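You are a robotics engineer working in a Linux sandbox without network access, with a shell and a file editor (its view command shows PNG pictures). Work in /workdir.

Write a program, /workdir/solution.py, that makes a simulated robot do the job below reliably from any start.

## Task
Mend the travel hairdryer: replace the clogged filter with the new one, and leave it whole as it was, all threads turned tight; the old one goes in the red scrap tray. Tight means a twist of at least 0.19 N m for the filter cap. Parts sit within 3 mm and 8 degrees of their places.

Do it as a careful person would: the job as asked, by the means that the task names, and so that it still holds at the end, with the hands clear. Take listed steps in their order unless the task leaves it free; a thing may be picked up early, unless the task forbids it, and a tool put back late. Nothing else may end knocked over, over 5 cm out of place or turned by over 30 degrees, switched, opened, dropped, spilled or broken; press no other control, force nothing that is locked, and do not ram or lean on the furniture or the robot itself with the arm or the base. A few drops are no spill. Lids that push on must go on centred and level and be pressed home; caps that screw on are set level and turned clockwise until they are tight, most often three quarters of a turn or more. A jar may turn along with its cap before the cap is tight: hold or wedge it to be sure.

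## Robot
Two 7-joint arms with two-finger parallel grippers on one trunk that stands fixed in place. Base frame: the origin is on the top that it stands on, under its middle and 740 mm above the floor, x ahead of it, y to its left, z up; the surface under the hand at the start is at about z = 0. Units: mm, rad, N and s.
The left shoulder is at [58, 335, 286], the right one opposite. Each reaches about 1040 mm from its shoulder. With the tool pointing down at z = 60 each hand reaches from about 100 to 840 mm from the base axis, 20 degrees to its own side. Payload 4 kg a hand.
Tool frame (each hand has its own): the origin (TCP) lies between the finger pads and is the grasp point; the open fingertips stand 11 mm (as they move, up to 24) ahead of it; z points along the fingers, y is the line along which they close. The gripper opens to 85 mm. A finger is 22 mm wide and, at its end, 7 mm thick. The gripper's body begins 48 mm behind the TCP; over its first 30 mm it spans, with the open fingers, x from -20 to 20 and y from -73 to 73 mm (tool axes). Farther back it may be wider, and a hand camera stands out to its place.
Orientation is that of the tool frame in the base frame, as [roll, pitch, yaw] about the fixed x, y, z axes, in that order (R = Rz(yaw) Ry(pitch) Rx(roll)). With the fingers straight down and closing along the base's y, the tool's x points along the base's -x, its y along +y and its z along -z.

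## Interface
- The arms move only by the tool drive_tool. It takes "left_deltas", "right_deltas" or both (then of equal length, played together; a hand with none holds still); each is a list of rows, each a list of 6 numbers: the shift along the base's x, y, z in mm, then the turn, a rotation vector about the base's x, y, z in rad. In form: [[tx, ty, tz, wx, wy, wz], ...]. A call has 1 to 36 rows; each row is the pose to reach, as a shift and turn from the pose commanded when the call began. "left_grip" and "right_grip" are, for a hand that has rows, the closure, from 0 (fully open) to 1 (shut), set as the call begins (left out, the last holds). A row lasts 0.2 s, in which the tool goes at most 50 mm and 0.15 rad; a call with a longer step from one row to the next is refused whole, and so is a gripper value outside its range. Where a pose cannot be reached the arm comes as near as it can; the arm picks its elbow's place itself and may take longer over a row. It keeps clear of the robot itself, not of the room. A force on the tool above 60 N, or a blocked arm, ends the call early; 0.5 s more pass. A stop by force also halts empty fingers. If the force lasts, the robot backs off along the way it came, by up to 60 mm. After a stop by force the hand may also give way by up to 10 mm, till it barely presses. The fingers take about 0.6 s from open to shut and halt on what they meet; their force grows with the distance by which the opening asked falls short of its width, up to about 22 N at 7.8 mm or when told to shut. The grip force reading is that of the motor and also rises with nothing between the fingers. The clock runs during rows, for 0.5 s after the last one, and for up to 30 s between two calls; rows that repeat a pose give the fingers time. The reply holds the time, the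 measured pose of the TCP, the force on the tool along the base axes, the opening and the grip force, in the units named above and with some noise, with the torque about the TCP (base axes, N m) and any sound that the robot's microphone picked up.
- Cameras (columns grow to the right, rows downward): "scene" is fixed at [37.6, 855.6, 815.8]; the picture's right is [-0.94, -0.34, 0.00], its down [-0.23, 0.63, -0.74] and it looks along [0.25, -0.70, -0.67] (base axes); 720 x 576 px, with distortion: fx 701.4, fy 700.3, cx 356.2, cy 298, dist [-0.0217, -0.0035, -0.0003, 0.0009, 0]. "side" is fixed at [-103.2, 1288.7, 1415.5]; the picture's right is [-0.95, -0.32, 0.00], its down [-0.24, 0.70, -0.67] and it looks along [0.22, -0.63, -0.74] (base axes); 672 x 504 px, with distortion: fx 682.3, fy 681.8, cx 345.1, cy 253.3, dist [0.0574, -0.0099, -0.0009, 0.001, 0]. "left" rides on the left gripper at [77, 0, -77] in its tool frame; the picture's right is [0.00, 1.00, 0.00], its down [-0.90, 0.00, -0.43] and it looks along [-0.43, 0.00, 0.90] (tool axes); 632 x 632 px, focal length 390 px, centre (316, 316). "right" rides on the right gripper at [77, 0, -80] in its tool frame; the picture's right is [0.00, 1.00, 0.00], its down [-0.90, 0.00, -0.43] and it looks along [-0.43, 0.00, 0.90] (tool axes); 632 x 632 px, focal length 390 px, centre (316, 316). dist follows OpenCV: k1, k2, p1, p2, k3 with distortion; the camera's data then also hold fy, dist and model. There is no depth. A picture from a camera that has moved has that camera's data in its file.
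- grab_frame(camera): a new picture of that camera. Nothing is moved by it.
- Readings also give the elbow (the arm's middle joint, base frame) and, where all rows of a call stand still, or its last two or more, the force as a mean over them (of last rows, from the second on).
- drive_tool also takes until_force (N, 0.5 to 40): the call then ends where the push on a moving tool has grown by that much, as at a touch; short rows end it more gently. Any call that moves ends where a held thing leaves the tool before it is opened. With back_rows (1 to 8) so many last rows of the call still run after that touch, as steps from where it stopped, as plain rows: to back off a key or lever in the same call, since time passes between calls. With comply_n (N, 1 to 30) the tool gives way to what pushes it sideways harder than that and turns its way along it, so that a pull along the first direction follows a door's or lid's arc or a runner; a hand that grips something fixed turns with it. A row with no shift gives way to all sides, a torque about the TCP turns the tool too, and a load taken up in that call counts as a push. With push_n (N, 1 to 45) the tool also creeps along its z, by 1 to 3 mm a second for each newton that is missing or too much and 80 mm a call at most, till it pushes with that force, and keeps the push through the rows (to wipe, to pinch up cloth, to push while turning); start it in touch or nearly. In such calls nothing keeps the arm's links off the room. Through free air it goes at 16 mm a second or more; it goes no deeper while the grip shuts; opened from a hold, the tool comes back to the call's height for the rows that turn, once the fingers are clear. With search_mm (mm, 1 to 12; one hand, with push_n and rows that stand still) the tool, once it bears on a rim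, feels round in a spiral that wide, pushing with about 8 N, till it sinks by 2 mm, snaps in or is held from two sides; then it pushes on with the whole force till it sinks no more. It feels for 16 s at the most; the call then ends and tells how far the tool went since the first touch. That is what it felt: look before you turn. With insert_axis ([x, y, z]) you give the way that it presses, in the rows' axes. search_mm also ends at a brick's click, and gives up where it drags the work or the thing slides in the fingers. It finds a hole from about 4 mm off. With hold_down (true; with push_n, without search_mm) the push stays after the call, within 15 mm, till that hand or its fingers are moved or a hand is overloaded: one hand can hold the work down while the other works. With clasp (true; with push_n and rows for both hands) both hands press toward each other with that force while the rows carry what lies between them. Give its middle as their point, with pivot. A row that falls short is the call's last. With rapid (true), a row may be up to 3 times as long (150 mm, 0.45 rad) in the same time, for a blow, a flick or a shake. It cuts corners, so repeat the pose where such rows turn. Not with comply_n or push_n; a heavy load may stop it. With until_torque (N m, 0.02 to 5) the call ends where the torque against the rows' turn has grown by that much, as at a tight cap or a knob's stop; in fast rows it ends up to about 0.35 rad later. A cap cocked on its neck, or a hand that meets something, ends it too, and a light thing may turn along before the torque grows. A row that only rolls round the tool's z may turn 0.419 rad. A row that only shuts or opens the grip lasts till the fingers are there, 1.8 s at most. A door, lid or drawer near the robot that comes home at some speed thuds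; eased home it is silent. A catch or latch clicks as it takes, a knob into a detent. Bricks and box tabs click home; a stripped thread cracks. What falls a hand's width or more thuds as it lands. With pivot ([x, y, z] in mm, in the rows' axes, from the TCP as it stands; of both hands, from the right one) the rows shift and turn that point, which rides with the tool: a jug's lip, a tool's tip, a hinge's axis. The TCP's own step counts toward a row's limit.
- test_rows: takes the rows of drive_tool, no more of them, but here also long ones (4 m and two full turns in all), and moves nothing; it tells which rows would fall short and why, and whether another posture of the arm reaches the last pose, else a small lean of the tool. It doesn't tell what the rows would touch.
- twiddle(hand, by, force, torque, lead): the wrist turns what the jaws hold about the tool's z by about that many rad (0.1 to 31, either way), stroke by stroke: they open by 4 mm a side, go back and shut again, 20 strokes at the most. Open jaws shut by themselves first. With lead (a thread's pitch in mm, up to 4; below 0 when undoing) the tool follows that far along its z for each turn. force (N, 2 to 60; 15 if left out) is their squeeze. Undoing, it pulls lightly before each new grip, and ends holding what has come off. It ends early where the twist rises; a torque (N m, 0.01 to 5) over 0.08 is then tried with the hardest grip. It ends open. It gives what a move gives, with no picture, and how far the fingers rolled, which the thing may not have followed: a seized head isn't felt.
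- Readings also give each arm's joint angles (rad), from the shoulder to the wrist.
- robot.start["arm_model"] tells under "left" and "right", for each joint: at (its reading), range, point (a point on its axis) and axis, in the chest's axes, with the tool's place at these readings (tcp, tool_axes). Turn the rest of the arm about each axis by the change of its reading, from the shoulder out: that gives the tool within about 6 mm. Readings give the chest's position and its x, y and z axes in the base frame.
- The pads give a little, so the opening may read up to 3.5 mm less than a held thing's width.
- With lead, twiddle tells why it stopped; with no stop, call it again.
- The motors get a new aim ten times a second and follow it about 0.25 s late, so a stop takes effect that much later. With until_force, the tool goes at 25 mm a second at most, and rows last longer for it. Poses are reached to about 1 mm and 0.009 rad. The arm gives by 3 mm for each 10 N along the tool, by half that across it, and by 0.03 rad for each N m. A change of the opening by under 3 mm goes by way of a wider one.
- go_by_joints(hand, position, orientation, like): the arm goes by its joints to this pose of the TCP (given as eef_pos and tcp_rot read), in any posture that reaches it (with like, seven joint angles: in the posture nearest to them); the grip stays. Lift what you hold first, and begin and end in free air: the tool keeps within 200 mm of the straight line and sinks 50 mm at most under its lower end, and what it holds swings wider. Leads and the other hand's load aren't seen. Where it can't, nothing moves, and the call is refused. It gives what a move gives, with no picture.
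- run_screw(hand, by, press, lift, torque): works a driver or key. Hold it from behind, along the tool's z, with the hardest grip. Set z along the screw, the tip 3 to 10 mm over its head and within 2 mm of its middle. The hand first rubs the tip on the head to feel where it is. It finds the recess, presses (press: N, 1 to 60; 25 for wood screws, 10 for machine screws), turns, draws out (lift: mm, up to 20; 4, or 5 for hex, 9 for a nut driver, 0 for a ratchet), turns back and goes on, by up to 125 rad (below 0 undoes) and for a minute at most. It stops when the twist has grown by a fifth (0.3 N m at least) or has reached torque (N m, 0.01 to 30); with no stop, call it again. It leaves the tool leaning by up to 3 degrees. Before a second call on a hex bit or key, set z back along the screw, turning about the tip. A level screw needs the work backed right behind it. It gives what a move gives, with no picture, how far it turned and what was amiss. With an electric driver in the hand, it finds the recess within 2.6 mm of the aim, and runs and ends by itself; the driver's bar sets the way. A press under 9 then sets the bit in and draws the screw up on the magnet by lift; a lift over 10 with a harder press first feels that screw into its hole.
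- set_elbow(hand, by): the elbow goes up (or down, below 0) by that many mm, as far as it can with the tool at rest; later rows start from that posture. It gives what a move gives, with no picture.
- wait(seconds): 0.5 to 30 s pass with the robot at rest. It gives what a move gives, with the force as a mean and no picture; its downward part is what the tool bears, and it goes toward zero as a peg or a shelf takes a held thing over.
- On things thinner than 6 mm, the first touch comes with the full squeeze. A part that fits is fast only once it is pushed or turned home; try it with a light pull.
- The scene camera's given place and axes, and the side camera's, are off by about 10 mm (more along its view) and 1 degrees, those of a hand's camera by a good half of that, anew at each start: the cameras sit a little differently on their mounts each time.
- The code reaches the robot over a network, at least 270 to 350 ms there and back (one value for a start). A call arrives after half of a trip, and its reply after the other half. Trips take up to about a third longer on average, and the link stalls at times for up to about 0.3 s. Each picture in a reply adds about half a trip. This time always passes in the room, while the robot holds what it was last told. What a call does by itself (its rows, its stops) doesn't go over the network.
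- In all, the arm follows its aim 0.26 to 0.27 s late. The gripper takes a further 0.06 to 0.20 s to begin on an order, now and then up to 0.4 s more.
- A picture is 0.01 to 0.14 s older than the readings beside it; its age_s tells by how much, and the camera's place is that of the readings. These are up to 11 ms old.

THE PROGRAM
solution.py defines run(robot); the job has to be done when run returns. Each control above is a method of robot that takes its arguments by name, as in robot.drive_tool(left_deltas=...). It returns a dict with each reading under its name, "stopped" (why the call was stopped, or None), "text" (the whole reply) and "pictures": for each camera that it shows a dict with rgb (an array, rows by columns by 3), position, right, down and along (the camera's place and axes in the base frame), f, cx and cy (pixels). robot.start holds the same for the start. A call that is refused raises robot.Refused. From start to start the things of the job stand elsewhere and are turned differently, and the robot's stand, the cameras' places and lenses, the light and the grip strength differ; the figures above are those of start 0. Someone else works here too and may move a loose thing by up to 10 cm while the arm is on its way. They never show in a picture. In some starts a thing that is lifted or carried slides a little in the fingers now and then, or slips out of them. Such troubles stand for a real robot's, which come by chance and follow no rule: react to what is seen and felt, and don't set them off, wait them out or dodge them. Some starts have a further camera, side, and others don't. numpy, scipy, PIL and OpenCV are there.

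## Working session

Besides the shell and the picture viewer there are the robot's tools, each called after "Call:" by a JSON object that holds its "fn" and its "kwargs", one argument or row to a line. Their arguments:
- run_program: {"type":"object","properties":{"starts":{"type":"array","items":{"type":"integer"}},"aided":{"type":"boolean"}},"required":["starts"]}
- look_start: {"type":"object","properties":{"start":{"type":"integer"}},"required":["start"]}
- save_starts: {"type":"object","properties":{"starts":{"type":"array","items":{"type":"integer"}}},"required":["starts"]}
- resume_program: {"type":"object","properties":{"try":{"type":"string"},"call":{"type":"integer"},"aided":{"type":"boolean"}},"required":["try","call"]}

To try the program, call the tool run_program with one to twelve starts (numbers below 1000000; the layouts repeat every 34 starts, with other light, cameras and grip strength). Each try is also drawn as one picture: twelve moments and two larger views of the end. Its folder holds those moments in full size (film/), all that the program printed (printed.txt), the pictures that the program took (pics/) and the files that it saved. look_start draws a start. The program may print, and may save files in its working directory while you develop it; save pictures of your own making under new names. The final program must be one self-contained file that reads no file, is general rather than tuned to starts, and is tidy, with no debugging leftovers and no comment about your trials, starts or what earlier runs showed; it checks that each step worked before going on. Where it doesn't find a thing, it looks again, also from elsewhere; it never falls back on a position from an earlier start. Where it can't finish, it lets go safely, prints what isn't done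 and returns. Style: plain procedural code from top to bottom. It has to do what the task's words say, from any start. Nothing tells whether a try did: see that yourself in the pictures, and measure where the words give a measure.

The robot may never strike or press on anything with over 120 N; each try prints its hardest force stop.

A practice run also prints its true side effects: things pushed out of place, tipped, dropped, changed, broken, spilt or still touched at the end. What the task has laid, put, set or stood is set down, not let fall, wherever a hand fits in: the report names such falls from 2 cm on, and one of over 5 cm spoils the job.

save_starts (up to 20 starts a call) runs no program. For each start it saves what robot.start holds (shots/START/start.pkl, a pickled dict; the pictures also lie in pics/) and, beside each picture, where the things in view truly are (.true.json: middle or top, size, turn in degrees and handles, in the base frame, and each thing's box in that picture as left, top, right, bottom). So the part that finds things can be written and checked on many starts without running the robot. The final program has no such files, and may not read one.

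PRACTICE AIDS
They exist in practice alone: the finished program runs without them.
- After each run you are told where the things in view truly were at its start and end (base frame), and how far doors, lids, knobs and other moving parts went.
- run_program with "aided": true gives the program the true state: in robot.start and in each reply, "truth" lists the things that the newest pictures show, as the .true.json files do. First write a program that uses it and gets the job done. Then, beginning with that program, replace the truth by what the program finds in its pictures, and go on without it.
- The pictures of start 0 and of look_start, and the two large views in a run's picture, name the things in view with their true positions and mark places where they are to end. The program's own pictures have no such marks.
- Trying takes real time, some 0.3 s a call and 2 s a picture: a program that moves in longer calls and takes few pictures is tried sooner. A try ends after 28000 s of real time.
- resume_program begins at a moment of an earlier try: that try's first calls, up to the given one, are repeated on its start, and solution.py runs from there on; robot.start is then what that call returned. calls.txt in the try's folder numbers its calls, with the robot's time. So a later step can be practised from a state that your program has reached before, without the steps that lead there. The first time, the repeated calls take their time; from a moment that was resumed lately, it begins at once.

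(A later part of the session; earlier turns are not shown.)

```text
   snap 49 in_fil [('new filter', [153.0, 553.0, 149.0], 0), ('clogged filter', [203.0, 397.0, 15.0], 0), ('filter cap', [155.0, 555.0, 160.0], 1)] [207.0, 390.0, 4.0]
 394.1 twiddle left p[152.1, 554.6, 165.3] r[-3.138, -0.014, -2.368] F[0.5, 0.4, 0.0] w69.5 q[-2.18, 1.007, -1.901, 2.29, 0.93, 1.431, 2.211] the twist at the wrist rose to the torque asked for ['fingers rolled: 13.963', 'strokes: 6']
 396.3 drive left p[152.7, 554.8, 221.2] r[-3.14, -0.012, -2.368] F[-0.3, -0.3, -0.4] w85.6 q[-2.227, 0.948, -2.033, 2.173, 0.803, 1.545, 2.283]  
 399.6 drive left p[153.7, 553.0, 220.2] r[3.138, -0.005, 2.582] F[-0.5, -0.4, -0.4] w85.6 q[-1.841, 1.351, -2.403, 2.196, 0.834, 2.053, 3.065]  ['left hand out of reach, approached as far as the arm can: row 12 (row 12: joint 6, 7 at its end (1 is at the shoulder); short by 1.0 mm and 0.157 rad)']
   snap 50 closed [('new filter', [153.0, 554.0, 149.0], 0), ('clogged filter', [203.0, 397.0, 15.0], 0), ('filter cap', [153.0, 554.0, 151.0], 0)] [207.0, 390.0, 4.0]
 401.3 drive left p[153.7, 551.6, 220.0] r[3.138, -0.007, 2.583] F[-1.0, 0.2, 0.3] w85.6 q[-1.841, 1.347, -2.402, 2.199, 0.831, 2.047, 3.06]  ['left hand out of reach, approached as far as the arm can: row 1 (row 1: joint 6, 7 at its end (1 is at the shoulder); short by 1.0 mm and 0.105 rad)']
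   snap 51 closed [('new filter', [153.0, 554.0, 149.0], 0), ('clogged filter', [203.0, 397.0, 15.0], 0), ('filter cap', [153.0, 554.0, 151.0], 0)] [207.0, 390.0, 4.0]
 402.9 drive left p[155.2, 550.3, 221.5] r[3.138, -0.007, 2.566] F[-0.1, -0.1, -0.1] w85.6 q[-1.833, 1.346, -2.405, 2.197, 0.827, 2.047, 3.067]  ['left hand out of reach, approached as far as the arm can: row 1 (row 1: joint 6, 7 at its end (1 is at the shoulder); short by 13.0 mm and 0.105 rad)']

start 4: the program ran to its end; ended at 347 s after 121 calls; force stops 0; side effects: filter worn was dropped, not set down; picture: runs/009_start4/film.png
truly, at the start (base frame, mm): new filter middle [328.0, 190.0, 11.0], turned 65.0 degrees; filter cap middle [203.0, 303.0, 151.0], turned 0.0 degrees; clogged filter middle [203.0, 303.0, 149.0], turned 0.0 degrees; scrap tray top [153.0, 185.0, 4.0], turned -99.0 degrees; dryer leaflet middle [525.0, 192.0, 133.0], turned -91.0 degrees; long pin row middle [265.0, -17.0, 14.0], turned -94.0 degrees; long pin row middle [265.0, -62.0, 14.0], turned -90.0 degrees; short pin row middle [265.0, -107.0, 14.0], turned -86.0 degrees; long pin row middle [182.0, -37.0, 14.0], turned -94.0 degrees; long pin row middle [265.0, -152.0, 14.0], turned -94.0 degrees; travel dryer middle [268.0, 303.0, 77.0], turned 0.0 degrees; short pin row middle [265.0, -197.0, 14.0], turned -90.0 degrees; red scrap tray middle [153.0, 185.0, 13.0], turned -99.0 degrees; brush body middle [182.0, -197.0, 7.0], turned -90.0 degrees; hairbrush leaflet middle [581.0, -267.0, 133.0], turned -90.0 degrees
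truly, at the end (base frame, mm): new filter middle [204.0, 302.0, 149.0], turned 163.0 degrees; filter cap middle [204.0, 303.0, 151.0], turned 56.0 degrees; clogged filter middle [167.0, 213.0, 15.0], turned 99.0 degrees; scrap tray top [153.0, 185.0, 4.0], turned -99.0 degrees; brush grip middle [263.0, -335.0, 9.0], turned -85.0 degrees; long pin row middle [265.0, -242.0, 14.0], turned -86.0 degrees; hairbrush leaflet middle [581.0, -267.0, 133.0], turned -90.0 degrees; short pin row middle [265.0, -197.0, 14.0], turned -90.0 degrees; peg block middle [257.0, -442.0, 10.0], turned -90.0 degrees; long pin row middle [265.0, -152.0, 14.0], turned -94.0 degrees; brush body middle [182.0, -197.0, 7.0], turned -90.0 degrees
 F[0.6, -0.2, 0.3] w56.8 q[0.843, 0.778, -0.431, 1.707, 0.44, 0.752, 0.935]  
 240.9 drive right p[170.7, 286.4, 229.8] r[-3.141, 0.0, 0.449] F[0.2, 0.2, -0.4] w56.8 q[1.37, 0.841, -0.058, 0.817, 0.044, 1.484, -0.963]  
   snap 36 aim_fil [('new filter', [203.0, 303.0, 149.0], 0), ('clogged filter', [167.0, 213.0, 15.0], 0), ('filter cap', [171.0, 287.0, 219.0], 0)] [153.0, 185.0, 4.0]
in hand [ 0.5 -0.4 10.8] 0
 242.6 drive right p[204.0, 302.7, 215.1] r[3.139, -0.002, 0.45] F[0.7, 0.2, 0.7] w56.8 q[1.33, 0.923, -0.052, 0.698, 0.044, 1.52, -0.915]  
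 243.8 drive right p[202.8, 303.4, 189.8] r[3.141, -0.002, 0.45] F[-0.2, 0.7, -0.3] w56.8 q[1.33, 0.93, -0.052, 0.764, 0.044, 1.447, -0.918]  
 248.0 drive right p[202.7, 302.5, 170.3] r[3.141, 0.0, 0.45] F[0.1, 0.5, 0.6] w56.8 q[1.328, 0.939, -0.054, 0.808, 0.045, 1.395, -0.918] stopped in row 17 (right hand): the force on the tool changed by as much as was asked; the commanded pose now lies on the row's line, as far along as the tool got 
   snap 37 in_fil [('new filter', [203.0, 303.0, 149.0], 0), ('clogged filter', [167.0, 213.0, 15.0], 0), ('filter cap', [203.0, 303.0, 160.0], 0)] [153.0, 185.0, 4.0]
 311.6 twiddle right p[202.3, 304.0, 167.7] r[-3.142, 0.007, -1.644] F[-0.6, -0.3, 0.8] w70.4 q[1.475, 0.944, 0.361, 0.831, -0.297, 1.4, -2.852]  ['fingers rolled: 14.661', 'strokes: 6']
 333.4 twiddle right p[203.9, 305.5, 168.8] r[-3.138, 0.0, 1.377] F[-0.8, 0.3, 0.0] w69.7 q[1.265, 0.963, -0.236, 0.785, 0.192, 1.41, -0.056] the twist at the wrist rose to the torque asked for ['fingers rolled: 0.035', 'strokes: 2']
 335.4 drive right p[203.3, 305.1, 224.1] r[-3.138, 0.0, 1.377] F[-0.6, 0.1, -0.6] w85.4 q[1.278, 0.942, -0.234, 0.649, 0.185, 1.564, -0.042]  
 336.7 drive right p[202.6, 302.3, 215.9] r[3.14, -0.005, 1.448] F[0.2, 0.2, -0.3] w85.4 q[1.271, 0.927, -0.246, 0.71, 0.199, 1.515, 0.017]  
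   snap 38 closed [('new filter', [204.0, 302.0, 149.0], 0), ('clogged filter', [167.0, 213.0, 15.0], 0), ('filter cap', [204.0, 303.0, 151.0], 0)] [153.0, 185.0, 4.0]
 340.1 drive right p[202.3, 303.4, 214.8] r[-3.14, -0.005, 0.452] F[0.9, 0.4, 0.3] w85.4 q[1.328, 0.918, -0.065, 0.709, 0.054, 1.51, -0.92]  
   snap 39 closed [('new filter', [204.0, 302.0, 149.0], 0), ('clogged filter', [167.0, 213.0, 15.0], 0), ('filter cap', [204.0, 303.0, 151.0], 0)] [153.0, 185.0, 4.0]
 346.6 drive right p[319.7, -330.0, 400.5] r[-3.138, -0.007, 0.0] F[-0.2, 0.0, 0.7] w85.4 q[0.262, -0.145, 0.222, 1.689, 0.028, 1.587, -0.042]

start 6: the program ran to its end; ended at 317 s after 133 calls; force stops 0; side effects: none; picture: runs/009_start6/film.png
truly, at the start (base frame, mm): new filter middle [330.0, 428.0, 11.0], turned -6.0 degrees; filter cap middle [153.0, 553.0, 151.0], turned 0.0 degrees; clogged filter middle [153.0, 553.0, 149.0], turned 0.0 degrees; scrap tray top [200.0, 403.0, 4.0], turned -96.0 degrees; travel dryer middle [218.0, 553.0, 77.0], turned 0.0 degrees; hairbrush leaflet middle [531.0, -17.0, 133.0], turned -90.0 degrees; long pin row middle [215.0, 8.0, 14.0], turned -86.0 degrees; short pin row middle [215.0, 53.0, 14.0], turned -90.0 degrees; long pin row middle [215.0, 98.0, 14.0], turned -94.0 degrees; brush grip middle [213.0, -85.0, 9.0], turned -85.0 degrees; short pin row middle [215.0, 143.0, 14.0], turned -86.0 degrees; long pin row middle [215.0, 188.0, 14.0], turned -90.0 degrees; brush body middle [132.0, 53.0, 7.0], turned -90.0 degrees; long pin row middle [215.0, 233.0, 14.0], turned -94.0 degrees; red scrap tray middle [200.0, 403.0, 13.0], turned -96.0 degrees; peg block middle [207.0, -192.0, 10.0], turned -90.0 degrees
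truly, at the end (base frame, mm): new filter middle [154.0, 554.0, 149.0], turned -96.0 degrees; filter cap middle [154.0, 553.0, 151.0], turned -1.0 degrees; clogged filter middle [189.0, 405.0, 15.0], turned -74.0 degrees; scrap tray top [200.0, 403.0, 4.0], turned -96.0 degrees; dryer leaflet middle [513.0, 436.0, 133.0], turned -92.0 degrees; travel dryer middle [219.0, 552.0, 77.0], turned -1.0 degrees; long pin row middle [215.0, 233.0, 14.0], turned -94.0 degrees; red scrap tray middle [200.0, 403.0, 13.0], turned -96.0 degrees; long pin row middle [215.0, 188.0, 14.0], turned -90.0 degrees; peg block middle [207.0, -192.0, 10.0], turned -90.0 degrees; short pin row middle [215.0, 143.0, 14.0], turned -86.0 degrees; long pin row middle [132.0, 213.0, 14.0], turned -94.0 degrees
4.0]
in hand [ 0.3  0.5 10. ] 1
 245.6 drive left p[152.9, 552.1, 215.4] r[-3.14, 0.007, 1.176] F[-0.3, 0.3, 0.1] w57.0 q[0.169, -0.19, 1.208, 2.244, 0.215, 0.983, -0.265]  
 246.7 drive left p[152.8, 551.5, 189.9] r[-3.141, 0.005, 1.177] F[0.4, 0.0, 1.0] w57.0 q[0.298, -0.106, 1.428, 2.306, 0.14, 0.862, -0.14]  
 247.9 drive left p[152.8, 551.5, 190.0] r[-3.14, 0.005, 1.177] F[0.0, 0.8, 0.0] w57.0 q[0.297, -0.106, 1.424, 2.306, 0.14, 0.862, -0.141]  
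 249.1 drive left p[153.4, 552.5, 190.0] r[-3.14, 0.005, 1.177] F[-0.4, -0.6, 0.7] w57.0 q[0.311, -0.098, 1.447, 2.302, 0.131, 0.86, -0.127]  
 250.3 drive left p[153.4, 552.5, 190.1] r[-3.14, 0.005, 1.177] F[0.2, 0.3, -1.0] w57.0 q[0.311, -0.098, 1.447, 2.302, 0.131, 0.86, -0.127]  
 251.6 drive left p[152.8, 551.7, 190.0] r[-3.141, 0.005, 1.177] F[1.1, -0.3, -0.2] w57.0 q[0.3, -0.105, 1.429, 2.306, 0.138, 0.862, -0.138]  
 256.2 drive left p[152.6, 552.4, 164.9] r[3.14, 0.007, 1.176] F[-0.2, 1.2, 1.4] w57.0 q[0.705, -0.178, 1.812, 2.354, 0.248, 0.768, -0.248] stopped in row 19 (left hand): the force on the tool changed by as much as was asked; the commanded pose now lies on the row's line, as far along as the tool got 
   snap 39 in_fil [('new filter', [153.0, 552.0, 149.0], 0), ('clogged filter', [189.0, 405.0, 15.0], 0), ('filter cap', [153.0, 553.0, 155.0], 0)] [200.0, 403.0, 4.0]
 301.1 twiddle left p[152.9, 555.0, 161.5] r[3.13, -0.009, -1.015] F[-0.6, -0.2, -0.3] w71.1 q[0.794, -0.775, 1.36, 2.346, 0.826, 1.171, 1.091] the twist at the wrist rose to the torque asked for ['fingers rolled: 9.25', 'strokes: 5']
 303.1 drive left p[152.7, 555.2, 216.6] r[3.13, -0.009, -1.015] F[-0.6, -0.2, -0.1] w85.1 q[0.698, -0.74, 1.18, 2.231, 0.686, 1.326, 1.176]  
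 309.6 drive left p[153.1, 551.7, 215.2] r[-3.14, -0.003, 2.177] F[0.3, -0.3, 0.1] w85.1 q[-0.161, -0.106, 0.951, 2.248, 0.11, 0.958, -1.131]  
   snap 40 closed [('new filter', [154.0, 554.0, 149.0], 0), ('clogged filter', [189.0, 405.0, 15.0], 0), ('filter cap', [154.0, 553.0, 151.0], 0)] [200.0, 403.0, 4.0]
 313.0 drive left p[153.6, 551.9, 215.2] r[-3.14, -0.002, 1.178] F[0.2, 0.5, 0.9] w85.1 q[0.07, -0.162, 1.131, 2.251, 0.182, 0.965, -0.225]  
   snap 41 closed [('new filter', [154.0, 554.0, 149.0], 0), ('clogged filter', [189.0, 405.0, 15.0], 0), ('filter cap', [154.0, 553.0, 151.0], 0)] [200.0, 403.0, 4.0]
 317.2 drive left p[319.1, 331.7, 400.5] r[3.136, 0.001, 0.004] F[-0.5, -0.5, -0.5] w85.1 q[0.545, -0.162, 0.456, 1.693, 0.066, 1.597, -0.096]

start 9: the program ran to its end; ended at 203 s after 75 calls; force stops 0; side effects: filter new is still touched; picture: runs/009_start9/film.png
truly, at the start (base frame, mm): new filter middle [301.0, 376.0, 11.0], turned -95.0 degrees; filter cap middle [203.0, 303.0, 151.0], turned 0.0 degrees; clogged filter middle [203.0, 303.0, 149.0], turned 0.0 degrees; scrap tray top [230.0, 184.0, 4.0], turned 113.0 degrees; long pin row middle [265.0, -17.0, 14.0], turned -94.0 degrees; dryer leaflet middle [569.0, 181.0, 133.0], turned -87.0 degrees; long pin row middle [265.0, -62.0, 14.0], turned -90.0 degrees; travel dryer middle [268.0, 303.0, 77.0], turned 0.0 degrees; short pin row middle [265.0, -107.0, 14.0], turned -86.0 degrees; long pin row middle [182.0, -37.0, 14.0], turned -94.0 degrees; long pin row middle [265.0, -152.0, 14.0], turned -94.0 degrees; red scrap tray middle [230.0, 184.0, 13.0], turned 113.0 degrees; short pin row middle [265.0, -197.0, 14.0], turned -90.0 degrees; brush body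 middle [182.0, -197.0, 7.0], turned -90.0 degrees; hairbrush leaflet middle [581.0, -267.0, 133.0], turned -90.0 degrees; long pin row middle [265.0, -242.0, 14.0], turned -86.0 degrees
truly, at the end (base frame, mm): new filter middle [302.0, 377.0, 35.0], turned -95.0 degrees; filter cap middle [359.0, 192.0, 16.0], turned -146.0 degrees; clogged filter middle [231.0, 186.0, 15.0], turned 157.0 degrees; scrap tray top [230.0, 184.0, 4.0], turned 113.0 degrees; travel dryer middle [269.0, 304.0, 77.0], turned 1.0 degrees; red scrap tray middle [230.0, 184.0, 13.0], turned 113.0 degrees; dryer leaflet middle [569.0, 181.0, 133.0], turned -87.0 degrees; brush grip middle [263.0, -335.0, 9.0], turned -85.0 degrees; long pin row middle [265.0, -17.0, 14.0], turned -94.0 degrees; long pin row middle [265.0, -242.0, 14.0], turned -86.0 degrees; hairbrush leaflet middle [581.0, -267.0, 133.0], turned -90.0 degrees; peg block middle [257.0, -442.0, 10.0], turned -90.0 degrees; short pin row middle [265.0, -197.0, 14.0], turned -90.0 degrees; long pin row middle [265.0, -152.0, 14.0], turned -94.0 degrees; long pin row middle [182.0, -37.0, 14.0], turned -94.0 degrees; long pin row middle [265.0, -62.0, 14.0], turned -90.0 degrees
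ht p[228.4, 181.1, 219.8] r[3.14, 0.004, -2.937] F[0.1, 0.4, -0.4] w85.1 q[0.883, 0.714, -0.712, 1.276, 0.461, 1.311, 1.759]  
   snap 22 tray_done [('new filter', [301.0, 376.0, 11.0], 0), ('clogged filter', [231.0, 186.0, 15.0], 0), ('filter cap', [359.0, 192.0, 16.0], 0)] [230.0, 184.0, 4.0]
 178.6 drive right p[205.3, 302.1, 200.3] r[3.135, -0.002, 1.448] F[0.1, 0.3, 1.0] w85.1 q[1.267, 0.935, -0.244, 0.74, 0.202, 1.48, 0.017]  
   snap 23 well [('new filter', [301.0, 376.0, 11.0], 0), ('clogged filter', [231.0, 186.0, 15.0], 0), ('filter cap', [359.0, 192.0, 16.0], 0)] [230.0, 184.0, 4.0]
 182.1 drive right p[204.6, 303.2, 199.6] r[3.141, 0.002, 0.454] F[-0.2, 0.1, 0.2] w85.1 q[1.321, 0.93, -0.07, 0.733, 0.054, 1.482, -0.913]  
   snap 24 well [('new filter', [301.0, 376.0, 11.0], 0), ('clogged filter', [231.0, 186.0, 15.0], 0), ('filter cap', [359.0, 192.0, 16.0], 0)] [230.0, 184.0, 4.0]
 188.8 drive right p[320.8, -330.7, 398.8] r[-3.138, 0.0, 0.002] F[-1.2, -0.2, -0.3] w85.1 q[0.26, -0.138, 0.223, 1.689, 0.028, 1.587, -0.035]  
   pose left [86.  8.] room 15 cost 67
 192.4 drive left p[299.7, 373.9, 217.8] r[-3.14, 0.14, 1.494] F[0.0, -0.3, 0.5] w85.0 q[-0.108, -0.002, 0.241, 2.19, -0.148, 1.018, -1.063]  
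   snap 25 far_new [('new filter', [301.0, 376.0, 11.0], 0), ('clogged filter', [231.0, 186.0, 15.0], 0), ('filter cap', [359.0, 192.0, 16.0], 0)] [230.0, 184.0, 4.0]
 194.6 drive left p[298.3, 373.4, 72.9] r[-3.14, 0.143, 1.492] F[-0.4, 0.0, 0.1] w56.4 q[-0.227, 0.379, 0.155, 2.436, -0.452, 0.433, -0.698]  
   snap 26 near_new [('new filter', [301.0, 376.0, 11.0], 0), ('clogged filter', [231.0, 186.0, 15.0], 0), ('filter cap', [359.0, 192.0, 16.0], 0)] [230.0, 184.0, 4.0]
 196.2 drive left p[301.0, 376.2, 57.2] r[3.14, 0.141, 1.499] F[0.4, -0.1, 0.7] w56.4 q[-0.272, 0.436, 0.11, 2.445, -0.508, 0.367, -0.642]  
 198.5 drive left p[302.8, 377.8, 34.9] r[3.14, 0.141, 1.501] F[-0.1, 0.2, -0.5] w56.4 q[-0.339, 0.518, 0.028, 2.454, -0.571, 0.267, -0.578]  
 200.5 drive left p[302.7, 377.8, 34.8] r[3.138, 0.141, 1.501] F[0.3, 0.1, 0.2] w38.2 q[-0.34, 0.518, 0.028, 2.456, -0.572, 0.265, -0.576]  
   snap 27 grip_new [('new filter', [303.0, 376.0, 11.0], 0), ('clogged filter', [231.0, 186.0, 15.0], 0), ('filter cap', [359.0, 192.0, 16.0], 0)] [230.0, 184.0, 4.0]
 202.5 drive left p[301.9, 378.1, 58.9] r[3.138, 0.141, 1.501] F[-0.6, -0.2, -0.1] w38.2 q[-0.271, 0.429, 0.12, 2.442, -0.504, 0.375, -0.641]  
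spot [110. 132.]
STOP no pose for [110. 132.  32.]

start 11: the program ran to its end; ended at 337 s after 136 calls; force stops 0; side effects: none; picture: runs/009_start11/film.png
truly, at the start (base frame, mm): new filter middle [271.0, 221.0, 11.0], turned 87.0 degrees; filter cap middle [203.0, 303.0, 151.0], turned 0.0 degrees; clogged filter middle [203.0, 303.0, 149.0], turned 0.0 degrees; scrap tray top [121.0, 165.0, 4.0], turned -10.0 degrees; dryer leaflet middle [557.0, 189.0, 133.0], turned -90.0 degrees; long pin row middle [265.0, -17.0, 14.0], turned -94.0 degrees; long pin row middle [265.0, -62.0, 14.0], turned -90.0 degrees; travel dryer middle [268.0, 303.0, 77.0], turned 0.0 degrees; short pin row middle [265.0, -107.0, 14.0], turned -86.0 degrees; long pin row middle [182.0, -37.0, 14.0], turned -94.0 degrees; long pin row middle [265.0, -152.0, 14.0], turned -94.0 degrees; short pin row middle [265.0, -197.0, 14.0], turned -90.0 degrees; red scrap tray middle [121.0, 165.0, 13.0], turned -10.0 degrees
truly, at the end (base frame, mm): new filter middle [204.0, 303.0, 149.0], turned 61.0 degrees; filter cap middle [204.0, 302.0, 151.0], turned -121.0 degrees; clogged filter middle [123.0, 162.0, 15.0], turned 21.0 degrees; scrap tray top [121.0, 165.0, 4.0], turned -10.0 degrees; brush grip middle [263.0, -335.0, 9.0], turned -85.0 degrees; long pin row middle [265.0, -242.0, 14.0], turned -86.0 degrees; hairbrush leaflet middle [581.0, -267.0, 133.0], turned -90.0 degrees; peg block middle [257.0, -442.0, 10.0], turned -90.0 degrees; short pin row middle [265.0, -197.0, 14.0], turned -90.0 degrees; long pin row middle [265.0, -152.0, 14.0], turned -94.0 degrees; brush body middle [182.0, -197.0, 7.0], turned -90.0 degrees
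gged filter', [123.0, 162.0, 15.0], 0), ('filter cap', [259.0, 122.0, 16.0], 0)] [121.0, 165.0, 4.0]
 250.3 drive right p[259.8, 121.8, 51.9] r[-3.142, 0.0, 2.463] F[-0.3, -0.6, 0.5] w56.6 q[0.904, 0.791, -0.401, 1.656, 0.408, 0.778, 0.97]  
 255.6 drive right p[171.8, 286.7, 228.4] r[-3.138, -0.002, 0.456] F[0.1, 0.9, -0.6] w56.6 q[1.382, 0.84, -0.021, 0.826, 0.014, 1.475, -0.941]  
   snap 39 aim_fil [('new filter', [204.0, 301.0, 149.0], 0), ('clogged filter', [123.0, 162.0, 15.0], 0), ('filter cap', [172.0, 287.0, 218.0], 0)] [121.0, 165.0, 4.0]
in hand [ 0.3 -0.2 10.4] 0
 257.2 drive right p[204.0, 302.8, 214.0] r[-3.138, -0.002, 0.456] F[1.4, 0.3, -1.1] w56.6 q[1.339, 0.918, -0.017, 0.71, 0.014, 1.511, -0.895]  
 258.4 drive right p[203.8, 301.1, 189.3] r[-3.138, -0.002, 0.456] F[-0.2, 0.0, 0.1] w56.6 q[1.337, 0.92, -0.019, 0.785, 0.014, 1.433, -0.895]  
 262.7 drive right p[203.9, 301.3, 169.6] r[-3.138, -0.002, 0.456] F[-0.2, -0.5, 0.7] w56.6 q[1.337, 0.93, -0.021, 0.827, 0.014, 1.381, -0.895] stopped in row 18 (right hand): the force on the tool changed by as much as was asked; the commanded pose now lies on the row's line, as far along as the tool got 
   snap 40 in_fil [('new filter', [203.0, 302.0, 149.0], 0), ('clogged filter', [123.0, 162.0, 15.0], 0), ('filter cap', [204.0, 301.0, 160.0], 0)] [121.0, 165.0, 4.0]
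 320.6 twiddle right p[204.1, 303.6, 166.5] r[3.142, 0.016, -0.653] F[-0.5, 0.2, 0.3] w70.3 q[1.401, 0.935, 0.176, 0.827, -0.159, 1.382, -1.92] the twist at the wrist rose to the torque asked for ['fingers rolled: 10.856', 'strokes: 6']
 322.6 drive right p[204.1, 306.1, 219.2] r[3.142, 0.016, -0.653] F[0.6, -0.1, -0.8] w85.2 q[1.395, 0.923, 0.178, 0.684, -0.157, 1.538, -1.934]  
 327.0 drive right p[204.9, 301.1, 215.2] r[3.136, 0.003, 1.448] F[-0.3, -0.6, 0.4] w85.2 q[1.288, 0.929, -0.183, 0.7, 0.152, 1.527, 0.042]  
   snap 41 closed [('new filter', [204.0, 303.0, 149.0], 0), ('clogged filter', [123.0, 162.0, 15.0], 0), ('filter cap', [204.0, 302.0, 151.0], 0)] [121.0, 165.0, 4.0]
 330.2 drive right p[203.7, 300.6, 213.8] r[3.134, 0.002, 0.447] F[0.2, -0.4, 0.7] w85.2 q[1.344, 0.92, -0.007, 0.705, 0.009, 1.522, -0.902]  
   snap 42 closed [('new filter', [204.0, 303.0, 149.0], 0), ('clogged filter', [123.0, 162.0, 15.0], 0), ('filter cap', [204.0, 302.0, 151.0], 0)] [121.0, 165.0, 4.0]
 336.7 drive right p[318.8, -329.9, 399.6] r[3.133, -0.004, -0.002] F[0.1, 0.2, -0.5] w85.2 q[0.325, -0.148, 0.262, 1.693, 0.047, 1.588, -0.066]

start 15: the program ran to its end; ended at 346 s after 144 calls; force stops 0; side effects: none; picture: runs/009_start15/film.png
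truly, at the start (base frame, mm): new filter middle [275.0, 433.0, 11.0], turned -16.0 degrees; filter cap middle [153.0, 553.0, 151.0], turned 0.0 degrees; clogged filter middle [153.0, 553.0, 149.0], turned 0.0 degrees; scrap tray top [31.0, 498.0, 4.0], turned 79.0 degrees; travel dryer middle [218.0, 553.0, 77.0], turned 0.0 degrees; hairbrush leaflet middle [531.0, -17.0, 133.0], turned -90.0 degrees; red scrap tray middle [31.0, 498.0, 13.0], turned 79.0 degrees; long pin row middle [215.0, 8.0, 14.0], turned -86.0 degrees; short pin row middle [215.0, 53.0, 14.0], turned -90.0 degrees; long pin row middle [215.0, 98.0, 14.0], turned -94.0 degrees; brush grip middle [213.0, -85.0, 9.0], turned -85.0 degrees; short pin row middle [215.0, 143.0, 14.0], turned -86.0 degrees; long pin row middle [215.0, 188.0, 14.0], turned -90.0 degrees; peg block middle [207.0, -192.0, 10.0], turned -90.0 degrees; brush body middle [132.0, 53.0, 7.0], turned -90.0 degrees; long pin row middle [215.0, 233.0, 14.0], turned -94.0 degrees
truly, at the end (base frame, mm): new filter middle [154.0, 553.0, 149.0], turned 8.0 degrees; filter cap middle [153.0, 552.0, 151.0], turned 0.0 degrees; clogged filter middle [41.0, 494.0, 15.0], turned 93.0 degrees; scrap tray top [31.0, 498.0, 4.0], turned 79.0 degrees; dryer leaflet middle [494.0, 439.0, 133.0], turned -89.0 degrees; travel dryer middle [219.0, 553.0, 77.0], turned 1.0 degrees; long pin row middle [215.0, 233.0, 14.0], turned -94.0 degrees; long pin row middle [215.0, 188.0, 14.0], turned -90.0 degrees; peg block middle [207.0, -192.0, 10.0], turned -90.0 degrees; short pin row middle [215.0, 143.0, 14.0], turned -86.0 degrees; long pin row middle [132.0, 213.0, 14.0], turned -94.0 degrees
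553.0, 149.0], 0), ('clogged filter', [41.0, 494.0, 15.0], 0), ('filter cap', [321.0, 343.0, 16.0], 0)] [31.0, 498.0, 4.0]
 265.3 drive left p[319.7, 343.6, 50.3] r[3.138, 0.0, 2.407] F[-0.6, 0.3, -0.1] w56.6 q[-0.133, 0.456, -0.099, 2.442, 0.188, 0.25, -2.548]  
 269.5 drive left p[139.0, 519.7, 229.1] r[-3.14, -0.002, 1.18] F[0.3, -0.1, -0.4] w56.6 q[-0.243, -0.251, 0.756, 2.286, 0.201, 1.047, -0.298]  
   snap 41 aim_fil [('new filter', [154.0, 553.0, 149.0], 0), ('clogged filter', [41.0, 494.0, 15.0], 0), ('filter cap', [139.0, 519.0, 220.0], 0)] [31.0, 498.0, 4.0]
in hand [-0.6  0.3  9.1] 0
 271.1 drive left p[154.9, 552.4, 215.1] r[3.141, 0.0, 1.18] F[0.3, -0.5, -1.1] w56.6 q[-0.215, -0.093, 0.906, 2.244, 0.091, 0.956, -0.113]  
 272.2 drive left p[153.9, 553.0, 190.9] r[-3.141, -0.002, 1.181] F[-0.2, 0.1, -0.6] w56.6 q[-0.229, -0.023, 0.953, 2.3, 0.024, 0.852, -0.016]  
 277.1 drive left p[153.9, 553.8, 164.0] r[-3.138, 0.0, 1.18] F[0.0, -0.6, 0.6] w56.6 q[-0.276, 0.082, 0.974, 2.353, -0.094, 0.745, 0.138] stopped in row 20 (left hand): the force on the tool changed by as much as was asked; the commanded pose now lies on the row's line, as far along as the tool got 
   snap 42 in_fil [('new filter', [154.0, 552.0, 149.0], 0), ('clogged filter', [41.0, 494.0, 15.0], 0), ('filter cap', [153.0, 552.0, 155.0], 0)] [31.0, 498.0, 4.0]
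 332.9 twiddle left p[153.2, 555.1, 161.2] r[3.141, 0.004, 0.961] F[0.5, 0.7, 0.0] w71.4 q[-0.525, 0.084, 0.712, 2.347, -0.08, 0.735, 0.333] the twist at the wrist rose to the torque asked for ['fingers rolled: 9.111', 'strokes: 6']
 335.0 drive left p[152.9, 555.5, 216.6] r[3.141, 0.002, 0.961] F[-0.4, 0.1, -0.8] w85.2 q[-0.482, -0.063, 0.675, 2.231, 0.049, 0.963, 0.168]  
 338.2 drive left p[153.5, 553.6, 214.7] r[-3.133, 0.0, 2.182] F[0.6, 0.8, 0.3] w85.2 q[-0.571, -0.052, 0.585, 2.232, 0.04, 0.96, -1.051]  
   snap 43 closed [('new filter', [154.0, 553.0, 149.0], 0), ('clogged filter', [41.0, 494.0, 15.0], 0), ('filter cap', [153.0, 552.0, 151.0], 0)] [31.0, 498.0, 4.0]
 341.9 drive left p[153.1, 553.9, 214.8] r[-3.136, -0.004, 1.177] F[-1.3, -0.5, -0.3] w85.2 q[-0.501, -0.065, 0.648, 2.239, 0.054, 0.951, -0.061]  
   snap 44 closed [('new filter', [154.0, 553.0, 149.0], 0), ('clogged filter', [41.0, 494.0, 15.0], 0), ('filter cap', [153.0, 552.0, 151.0], 0)] [31.0, 498.0, 4.0]
 345.5 drive left p[320.2, 327.5, 399.7] r[-3.133, -0.005, -0.002] F[1.1, 0.4, 0.5] w85.2 q[0.042, -0.133, 0.023, 1.684, 0.012, 1.587, -0.019]

start 20: the program ran to its end; ended at 315 s after 115 calls; force stops 0; side effects: none; picture: runs/009_start20/film.png
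truly, at the start (base frame, mm): new filter middle [210.0, 178.0, 11.0], turned -99.0 degrees; filter cap middle [253.0, 303.0, 151.0], turned 0.0 degrees; clogged filter middle [253.0, 303.0, 149.0], turned 0.0 degrees; scrap tray top [359.0, 189.0, 4.0], turned -35.0 degrees; travel dryer middle [318.0, 303.0, 77.0], turned 0.0 degrees; long pin row middle [315.0, -17.0, 14.0], turned -94.0 degrees; dryer leaflet middle [601.0, 191.0, 133.0], turned -90.0 degrees; red scrap tray middle [359.0, 189.0, 13.0], turned -35.0 degrees; long pin row middle [315.0, -62.0, 14.0], turned -90.0 degrees; long pin row middle [232.0, -37.0, 14.0], turned -94.0 degrees
truly, at the end (base frame, mm): new filter middle [255.0, 302.0, 149.0], turned 148.0 degrees; filter cap middle [254.0, 303.0, 151.0], turned 66.0 degrees; clogged filter middle [359.0, 189.0, 15.0], turned 17.0 degrees; scrap tray top [359.0, 189.0, 4.0], turned -35.0 degrees; brush grip middle [313.0, -335.0, 9.0], turned -85.0 degrees; long pin row middle [315.0, -242.0, 14.0], turned -86.0 degrees; peg block middle [307.0, -442.0, 10.0], turned -90.0 degrees; short pin row middle [315.0, -197.0, 14.0], turned -90.0 degrees; long pin row middle [315.0, -152.0, 14.0], turned -94.0 degrees; brush body middle [232.0, -197.0, 7.0], turned -90.0 degrees; hairbrush leaflet middle [631.0, -267.0, 133.0], turned -90.0 degrees; short pin row middle [315.0, -107.0, 14.0], turned -86.0 degrees
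3, 229.8] r[3.14, -0.004, 0.375] F[-0.3, 0.0, 0.1] w56.3 q[1.339, 0.885, 0.072, 0.726, -0.052, 1.531, -0.916]  
   snap 36 aim_fil [('new filter', [255.0, 302.0, 149.0], 0), ('clogged filter', [359.0, 189.0, 15.0], 0), ('filter cap', [221.0, 289.0, 220.0], 0)] [359.0, 189.0, 4.0]
in hand [-0.5  0.1  9.8] 0
 224.5 drive right p[254.9, 303.1, 214.5] r[3.14, -0.002, 0.377] F[-0.4, 0.0, -0.1] w56.3 q[1.29, 0.972, 0.072, 0.595, -0.056, 1.576, -0.873]  
 225.7 drive right p[255.3, 302.9, 189.8] r[3.14, -0.002, 0.377] F[0.3, 0.1, 0.0] w56.3 q[1.292, 0.974, 0.07, 0.668, -0.056, 1.499, -0.871]  
 226.9 drive right p[255.3, 302.5, 190.9] r[3.14, -0.002, 0.377] F[-0.6, 0.4, -0.7] w56.3 q[1.292, 0.972, 0.07, 0.668, -0.056, 1.501, -0.871]  
 228.2 drive right p[255.3, 302.2, 189.2] r[3.14, -0.002, 0.377] F[0.3, -0.9, -0.9] w56.3 q[1.292, 0.974, 0.07, 0.672, -0.056, 1.497, -0.871]  
 232.7 drive right p[254.7, 301.9, 168.8] r[-3.138, -0.002, 0.377] F[0.9, 0.1, -0.2] w56.3 q[1.29, 0.976, 0.066, 0.731, -0.056, 1.433, -0.869] stopped in row 18 (right hand): the force on the tool changed by as much as was asked; the commanded pose now lies on the row's line, as far along as the tool got 
   snap 37 in_fil [('new filter', [255.0, 303.0, 149.0], 0), ('clogged filter', [359.0, 189.0, 15.0], 0), ('filter cap', [254.0, 302.0, 160.0], 0)] [359.0, 189.0, 4.0]
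 301.3 twiddle right p[253.4, 302.7, 167.1] r[-3.14, 0.002, 1.204] F[0.7, 0.5, 0.7] w70.8 q[1.225, 0.993, -0.152, 0.714, 0.126, 1.443, -0.12] the twist at the wrist rose to the torque asked for ['fingers rolled: 11.537', 'strokes: 7']
 303.4 drive right p[253.4, 303.8, 221.9] r[-3.14, 0.002, 1.204] F[0.4, 0.0, 0.6] w85.3 q[1.234, 0.984, -0.15, 0.555, 0.124, 1.607, -0.11]  
 304.9 drive right p[254.4, 302.0, 214.9] r[3.141, 0.004, 1.377] F[-1.1, 0.5, -1.7] w85.3 q[1.225, 0.983, -0.176, 0.585, 0.147, 1.583, 0.056]  
   snap 38 closed [('new filter', [255.0, 302.0, 149.0], 0), ('clogged filter', [359.0, 189.0, 15.0], 0), ('filter cap', [254.0, 303.0, 151.0], 0)] [359.0, 189.0, 4.0]
 308.2 drive right p[255.0, 302.9, 215.8] r[-3.14, 0.002, 0.378] F[0.3, 0.0, -0.2] w85.3 q[1.264, 0.972, -0.021, 0.592, 0.016, 1.576, -0.895]  
   snap 39 closed [('new filter', [255.0, 302.0, 149.0], 0), ('clogged filter', [359.0, 189.0, 15.0], 0), ('filter cap', [254.0, 303.0, 151.0], 0)] [359.0, 189.0, 4.0]
 314.6 drive right p[319.7, -329.4, 401.1] r[-3.137, 0.0, 0.003] F[0.3, 0.6, 0.6] w85.3 q[0.267, -0.141, 0.227, 1.684, 0.026, 1.595, -0.038]

start 22: the program ran to its end; ended at 338 s after 133 calls; force stops 0; side effects: none; picture: runs/009_start22/film.png
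truly, at the start (base frame, mm): new filter middle [199.0, 65.0, 11.0], turned 36.0 degrees; filter cap middle [203.0, 303.0, 151.0], turned 0.0 degrees; clogged filter middle [203.0, 303.0, 149.0], turned 0.0 degrees; scrap tray top [196.0, 178.0, 4.0], turned -14.0 degrees; dryer leaflet middle [581.0, 183.0, 133.0], turned -90.0 degrees; travel dryer middle [268.0, 303.0, 77.0], turned 0.0 degrees; long pin row middle [265.0, -17.0, 14.0], turned -94.0 degrees; long pin row middle [265.0, -62.0, 14.0], turned -90.0 degrees; short pin row middle [265.0, -107.0, 14.0], turned -86.0 degrees; red scrap tray middle [196.0, 178.0, 13.0], turned -14.0 degrees; long pin row middle [182.0, -37.0, 14.0], turned -94.0 degrees; long pin row middle [265.0, -152.0, 14.0], turned -94.0 degrees
truly, at the end (base frame, mm): new filter middle [205.0, 303.0, 149.0], turned -75.0 degrees; filter cap middle [204.0, 303.0, 151.0], turned -2.0 degrees; clogged filter middle [196.0, 177.0, 15.0], turned 19.0 degrees; scrap tray top [196.0, 178.0, 4.0], turned -14.0 degrees; brush grip middle [263.0, -335.0, 9.0], turned -85.0 degrees; long pin row middle [265.0, -242.0, 14.0], turned -86.0 degrees; hairbrush leaflet middle [581.0, -267.0, 133.0], turned -90.0 degrees; peg block middle [257.0, -442.0, 10.0], turned -90.0 degrees; short pin row middle [265.0, -197.0, 14.0], turned -90.0 degrees; long pin row middle [265.0, -152.0, 14.0], turned -94.0 degrees; brush body middle [182.0, -197.0, 7.0], turned -90.0 degrees
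), ('clogged filter', [196.0, 177.0, 15.0], 0), ('filter cap', [341.0, 184.0, 16.0], 0)] [196.0, 178.0, 4.0]
 255.5 drive right p[341.2, 183.1, 53.0] r[-3.138, 0.0, 2.641] F[-0.4, 0.2, 0.1] w56.9 q[0.831, 0.965, -0.478, 1.278, 0.463, 1.011, 1.262]  
 261.1 drive right p[174.0, 287.6, 229.4] r[-3.141, 0.0, 0.447] F[0.3, 0.2, 0.4] w56.9 q[1.367, 0.846, -0.054, 0.808, 0.042, 1.487, -0.96]  
   snap 38 aim_fil [('new filter', [204.0, 303.0, 149.0], 0), ('clogged filter', [196.0, 177.0, 15.0], 0), ('filter cap', [175.0, 288.0, 216.0], 0)] [196.0, 178.0, 4.0]
in hand [ 1.1  0.1 13.4] 0
 262.9 drive right p[203.2, 303.5, 212.1] r[-3.141, -0.002, 0.448] F[-0.2, -0.7, 0.0] w56.9 q[1.332, 0.925, -0.051, 0.703, 0.042, 1.515, -0.916]  
 264.2 drive right p[204.2, 302.8, 188.2] r[-3.141, -0.002, 0.448] F[0.7, 0.3, -0.2] w56.9 q[1.326, 0.932, -0.052, 0.766, 0.042, 1.443, -0.916]  
 268.9 drive right p[202.9, 302.6, 167.0] r[-3.141, 0.0, 0.448] F[-0.8, -1.5, 0.3] w56.9 q[1.328, 0.941, -0.052, 0.815, 0.044, 1.386, -0.918] stopped in row 19 (right hand): the force on the tool changed by as much as was asked; the commanded pose now lies on the row's line, as far along as the tool got 
   snap 39 in_fil [('new filter', [204.0, 304.0, 149.0], 0), ('clogged filter', [196.0, 177.0, 15.0], 0), ('filter cap', [204.0, 303.0, 155.0], 0)] [196.0, 178.0, 4.0]
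 324.5 twiddle right p[204.5, 304.0, 163.5] r[3.133, 0.0, 1.333] F[-0.5, -0.5, 0.0] w70.7 q[1.276, 0.958, -0.209, 0.806, 0.182, 1.391, -0.098] the twist at the wrist rose to the torque asked for ['fingers rolled: 9.495', 'strokes: 6']
 326.7 drive right p[203.8, 305.0, 219.5] r[3.133, 0.0, 1.333] F[-0.7, 0.4, 0.1] w85.0 q[1.288, 0.939, -0.209, 0.667, 0.176, 1.546, -0.084]  
 328.0 drive right p[203.9, 304.8, 214.8] r[-3.141, -0.004, 1.44] F[-0.7, -0.1, -0.1] w85.0 q[1.276, 0.939, -0.232, 0.686, 0.187, 1.527, 0.019]  
   snap 40 closed [('new filter', [205.0, 303.0, 149.0], 0), ('clogged filter', [196.0, 177.0, 15.0], 0), ('filter cap', [204.0, 303.0, 151.0], 0)] [196.0, 178.0, 4.0]
 331.4 drive right p[203.5, 304.1, 215.0] r[-3.14, 0.0, 0.448] F[-0.5, 0.9, 0.4] w85.0 q[1.328, 0.927, -0.056, 0.693, 0.044, 1.522, -0.916]  
   snap 41 closed [('new filter', [205.0, 303.0, 149.0], 0), ('clogged filter', [196.0, 177.0, 15.0], 0), ('filter cap', [204.0, 303.0, 151.0], 0)] [196.0, 178.0, 4.0]
 338.1 drive right p[316.9, -330.4, 401.5] r[-3.138, -0.007, 0.0] F[-0.7, 0.3, 0.6] w85.0 q[0.272, -0.154, 0.229, 1.691, 0.031, 1.592, -0.045]

start 23: the program ran to its end; ended at 321 s after 117 calls; force stops 0; side effects: none; picture: runs/009_start23/film.png
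truly, at the start (base frame, mm): new filter middle [202.0, 625.0, 11.0], turned -72.0 degrees; filter cap middle [153.0, 553.0, 151.0], turned 0.0 degrees; clogged filter middle [153.0, 553.0, 149.0], turned 0.0 degrees; scrap tray top [181.0, 353.0, 4.0], turned 91.0 degrees; hairbrush leaflet middle [531.0, -17.0, 133.0], turned -90.0 degrees; short pin row middle [215.0, 53.0, 14.0], turned -90.0 degrees; long pin row middle [215.0, 8.0, 14.0], turned -86.0 degrees; long pin row middle [215.0, 98.0, 14.0], turned -94.0 degrees; short pin row middle [215.0, 143.0, 14.0], turned -86.0 degrees; travel dryer middle [218.0, 553.0, 77.0], turned 0.0 degrees; brush grip middle [213.0, -85.0, 9.0], turned -85.0 degrees; long pin row middle [215.0, 188.0, 14.0], turned -90.0 degrees; long pin row middle [215.0, 233.0, 14.0], turned -94.0 degrees; brush body middle [132.0, 53.0, 7.0], turned -90.0 degrees; peg block middle [207.0, -192.0, 10.0], turned -90.0 degrees
truly, at the end (base frame, mm): new filter middle [154.0, 554.0, 149.0], turned -87.0 degrees; filter cap middle [154.0, 554.0, 151.0], turned 110.0 degrees; clogged filter middle [163.0, 354.0, 15.0], turned -69.0 degrees; scrap tray top [181.0, 353.0, 4.0], turned 91.0 degrees; dryer leaflet middle [486.0, 423.0, 133.0], turned -92.0 degrees; travel dryer middle [219.0, 553.0, 77.0], turned 0.0 degrees; long pin row middle [215.0, 233.0, 14.0], turned -94.0 degrees; red scrap tray middle [181.0, 353.0, 13.0], turned 91.0 degrees; long pin row middle [215.0, 188.0, 14.0], turned -90.0 degrees; peg block middle [207.0, -192.0, 10.0], turned -90.0 degrees; short pin row middle [215.0, 143.0, 14.0], turned -86.0 degrees; long pin row middle [132.0, 213.0, 14.0], turned -94.0 degrees
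p[299.9, 430.5, 52.7] r[3.14, -0.003, 2.758] F[-0.1, 1.1, 0.2] w56.0 q[-0.171, 0.449, 0.29, 2.449, -0.438, 0.286, -1.901]  
 228.4 drive left p[140.5, 519.4, 230.0] r[3.14, -0.006, 1.178] F[-0.3, 0.5, -0.3] w56.0 q[0.15, -0.405, 0.96, 2.292, 0.368, 1.114, -0.576]  
   snap 36 aim_fil [('new filter', [154.0, 552.0, 149.0], 0), ('clogged filter', [163.0, 354.0, 15.0], 0), ('filter cap', [141.0, 519.0, 220.0], 0)] [181.0, 353.0, 4.0]
in hand [-0.2  0.6 10. ] 0
 230.1 drive left p[155.2, 551.3, 214.8] r[3.14, -0.006, 1.18] F[0.0, 0.5, 0.1] w56.0 q[0.307, -0.29, 1.244, 2.255, 0.326, 1.0, -0.435]  
 231.1 drive left p[154.5, 549.6, 190.0] r[3.14, -0.006, 1.18] F[-0.3, 0.1, 0.2] w56.0 q[0.408, -0.246, 1.405, 2.316, 0.314, 0.887, -0.389]  
 232.4 drive left p[154.1, 551.8, 190.2] r[3.14, -0.006, 1.18] F[-0.7, -0.4, 0.0] w56.0 q[0.419, -0.246, 1.422, 2.311, 0.314, 0.887, -0.382]  
 236.3 drive left p[154.0, 552.8, 170.0] r[3.14, -0.006, 1.18] F[0.1, -0.3, 1.0] w56.0 q[0.595, -0.243, 1.627, 2.351, 0.34, 0.801, -0.387] stopped in row 16 (left hand): the force on the tool changed by as much as was asked; the commanded pose now lies on the row's line, as far along as the tool got 
   snap 37 in_fil [('new filter', [154.0, 552.0, 149.0], 0), ('clogged filter', [163.0, 354.0, 15.0], 0), ('filter cap', [154.0, 553.0, 160.0], 0)] [181.0, 353.0, 4.0]
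 306.2 twiddle left p[151.0, 555.1, 164.1] r[-3.138, 0.003, -0.352] F[-0.2, -0.1, 0.2] w70.0 q[0.716, -0.623, 1.419, 2.358, 0.744, 1.033, 0.583] the twist at the wrist rose to the torque asked for ['fingers rolled: 13.98', 'strokes: 7']
 308.3 drive left p[151.3, 556.0, 219.8] r[-3.136, 0.002, -0.352] F[-0.4, -0.7, 0.5] w84.8 q[0.583, -0.611, 1.204, 2.236, 0.613, 1.22, 0.665]  
 313.5 drive left p[153.4, 552.2, 214.9] r[-3.14, 0.002, 2.178] F[-1.0, 0.5, -1.0] w84.8 q[-0.115, -0.11, 0.997, 2.246, 0.112, 0.96, -1.133]  
   snap 38 closed [('new filter', [154.0, 554.0, 149.0], 0), ('clogged filter', [163.0, 354.0, 15.0], 0), ('filter cap', [154.0, 554.0, 151.0], 0)] [181.0, 353.0, 4.0]
 317.1 drive left p[154.1, 551.7, 214.0] r[-3.14, 0.002, 1.175] F[1.3, 0.5, -0.1] w84.8 q[0.175, -0.192, 1.206, 2.251, 0.218, 0.974, -0.274]  
   snap 39 closed [('new filter', [154.0, 554.0, 149.0], 0), ('clogged filter', [163.0, 354.0, 15.0], 0), ('filter cap', [154.0, 554.0, 151.0], 0)] [181.0, 353.0, 4.0]
 320.8 drive left p[320.3, 329.1, 400.1] r[3.142, 0.003, 0.0] F[-0.1, -0.1, 0.0] w84.8 q[0.597, -0.162, 0.487, 1.689, 0.075, 1.597, -0.115]

start 26: the program ran to its end; ended at 369 s after 144 calls; force stops 0; side effects: none; picture: runs/009_start26/film.png
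truly, at the start (base frame, mm): new filter middle [153.0, 629.0, 11.0], turned 77.0 degrees; filter cap middle [153.0, 553.0, 151.0], turned 0.0 degrees; clogged filter middle [153.0, 553.0, 149.0], turned 0.0 degrees; scrap tray top [189.0, 419.0, 4.0], turned -71.0 degrees; hairbrush leaflet middle [531.0, -17.0, 133.0], turned -90.0 degrees; long pin row middle [215.0, 8.0, 14.0], turned -86.0 degrees; short pin row middle [215.0, 53.0, 14.0], turned -90.0 degrees; long pin row middle [215.0, 98.0, 14.0], turned -94.0 degrees; brush grip middle [213.0, -85.0, 9.0], turned -85.0 degrees; travel dryer middle [218.0, 553.0, 77.0], turned 0.0 degrees; short pin row middle [215.0, 143.0, 14.0], turned -86.0 degrees; long pin row middle [215.0, 188.0, 14.0], turned -90.0 degrees; brush body middle [132.0, 53.0, 7.0], turned -90.0 degrees; peg block middle [207.0, -192.0, 10.0], turned -90.0 degrees; long pin row middle [215.0, 233.0, 14.0], turned -94.0 degrees; long pin row middle [132.0, 213.0, 14.0], turned -94.0 degrees
truly, at the end (base frame, mm): new filter middle [153.0, 555.0, 149.0], turned 7.0 degrees; filter cap middle [152.0, 554.0, 151.0], turned -76.0 degrees; clogged filter middle [176.0, 416.0, 15.0], turned -50.0 degrees; scrap tray top [189.0, 419.0, 4.0], turned -71.0 degrees; travel dryer middle [217.0, 552.0, 77.0], turned -2.0 degrees; red scrap tray middle [189.0, 419.0, 13.0], turned -71.0 degrees; dryer leaflet middle [462.0, 430.0, 133.0], turned -87.0 degrees; long pin row middle [215.0, 233.0, 14.0], turned -94.0 degrees; long pin row middle [132.0, 213.0, 14.0], turned -94.0 degrees; long pin row middle [215.0, 188.0, 14.0], turned -90.0 degrees; peg block middle [207.0, -192.0, 10.0], turned -90.0 degrees
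10.5] 0
 278.8 drive left p[155.1, 549.3, 215.5] r[3.14, 0.002, 1.173] F[-0.2, -0.1, 0.1] w56.9 q[0.283, -0.271, 1.234, 2.251, 0.302, 1.004, -0.4]  
 279.9 drive left p[155.1, 549.7, 190.5] r[3.142, 0.002, 1.173] F[0.3, -0.2, 0.6] w56.9 q[0.403, -0.215, 1.424, 2.309, 0.276, 0.885, -0.333]  
 281.2 drive left p[151.9, 550.7, 190.5] r[3.14, 0.002, 1.173] F[0.7, -0.5, 0.4] w56.9 q[0.394, -0.222, 1.424, 2.311, 0.283, 0.887, -0.328]  
 285.1 drive left p[150.8, 551.6, 170.1] r[3.14, 0.002, 1.173] F[0.0, -0.1, 0.8] w56.9 q[0.583, -0.222, 1.642, 2.353, 0.309, 0.799, -0.332] stopped in row 16 (left hand): the force on the tool changed by as much as was asked; the commanded pose now lies on the row's line, as far along as the tool got 
   snap 42 in_fil [('new filter', [152.0, 551.0, 149.0], 0), ('clogged filter', [176.0, 416.0, 15.0], 0), ('filter cap', [150.0, 550.0, 160.0], 0)] [189.0, 419.0, 4.0]
 359.6 twiddle left p[151.8, 554.6, 167.2] r[3.134, 0.0, -2.409] F[0.3, 0.7, 0.4] w70.4 q[0.967, -1.126, 1.082, 2.347, 0.927, 1.576, 2.122] the twist at the wrist rose to the torque asked for ['fingers rolled: 17.104', 'strokes: 7']
 361.6 drive left p[153.5, 554.8, 223.6] r[3.136, 0.002, -2.407] F[-0.1, 0.9, -0.5] w85.3 q[0.93, -1.049, 0.963, 2.225, 0.801, 1.665, 2.192]  
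 365.0 drive left p[152.2, 549.8, 219.7] r[3.14, -0.004, 2.578] F[1.3, 0.0, -0.3] w85.3 q[1.241, -1.349, 0.689, 2.239, 0.773, 2.047, 3.06]  ['left hand out of reach, approached as far as the arm can: row 12 (row 12: joint 6, 7 at its end (1 is at the shoulder); short by 2.0 mm and 0.157 rad)']
   snap 43 closed [('new filter', [153.0, 555.0, 149.0], 0), ('clogged filter', [176.0, 416.0, 15.0], 0), ('filter cap', [152.0, 554.0, 151.0], 0)] [189.0, 419.0, 4.0]
 366.7 drive left p[152.8, 548.8, 219.7] r[3.14, -0.005, 2.57] F[1.5, 0.2, -0.5] w85.3 q[1.246, -1.349, 0.689, 2.239, 0.771, 2.047, 3.061]  ['left hand out of reach, approached as far as the arm can: row 1 (row 1: joint 6, 7 at its end (1 is at the shoulder); short by 1.0 mm and 0.105 rad)']
   snap 44 closed [('new filter', [153.0, 555.0, 149.0], 0), ('clogged filter', [176.0, 416.0, 15.0], 0), ('filter cap', [152.0, 554.0, 151.0], 0)] [189.0, 419.0, 4.0]
 368.4 drive left p[154.3, 547.4, 220.8] r[3.14, -0.003, 2.559] F[-1.0, 0.9, 0.5] w85.3 q[1.253, -1.346, 0.686, 2.238, 0.768, 2.046, 3.067]  ['left hand out of reach, approached as far as the arm can: row 1 (row 1: joint 6, 7 at its end (1 is at the shoulder); short by 13.0 mm and 0.105 rad)']
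```

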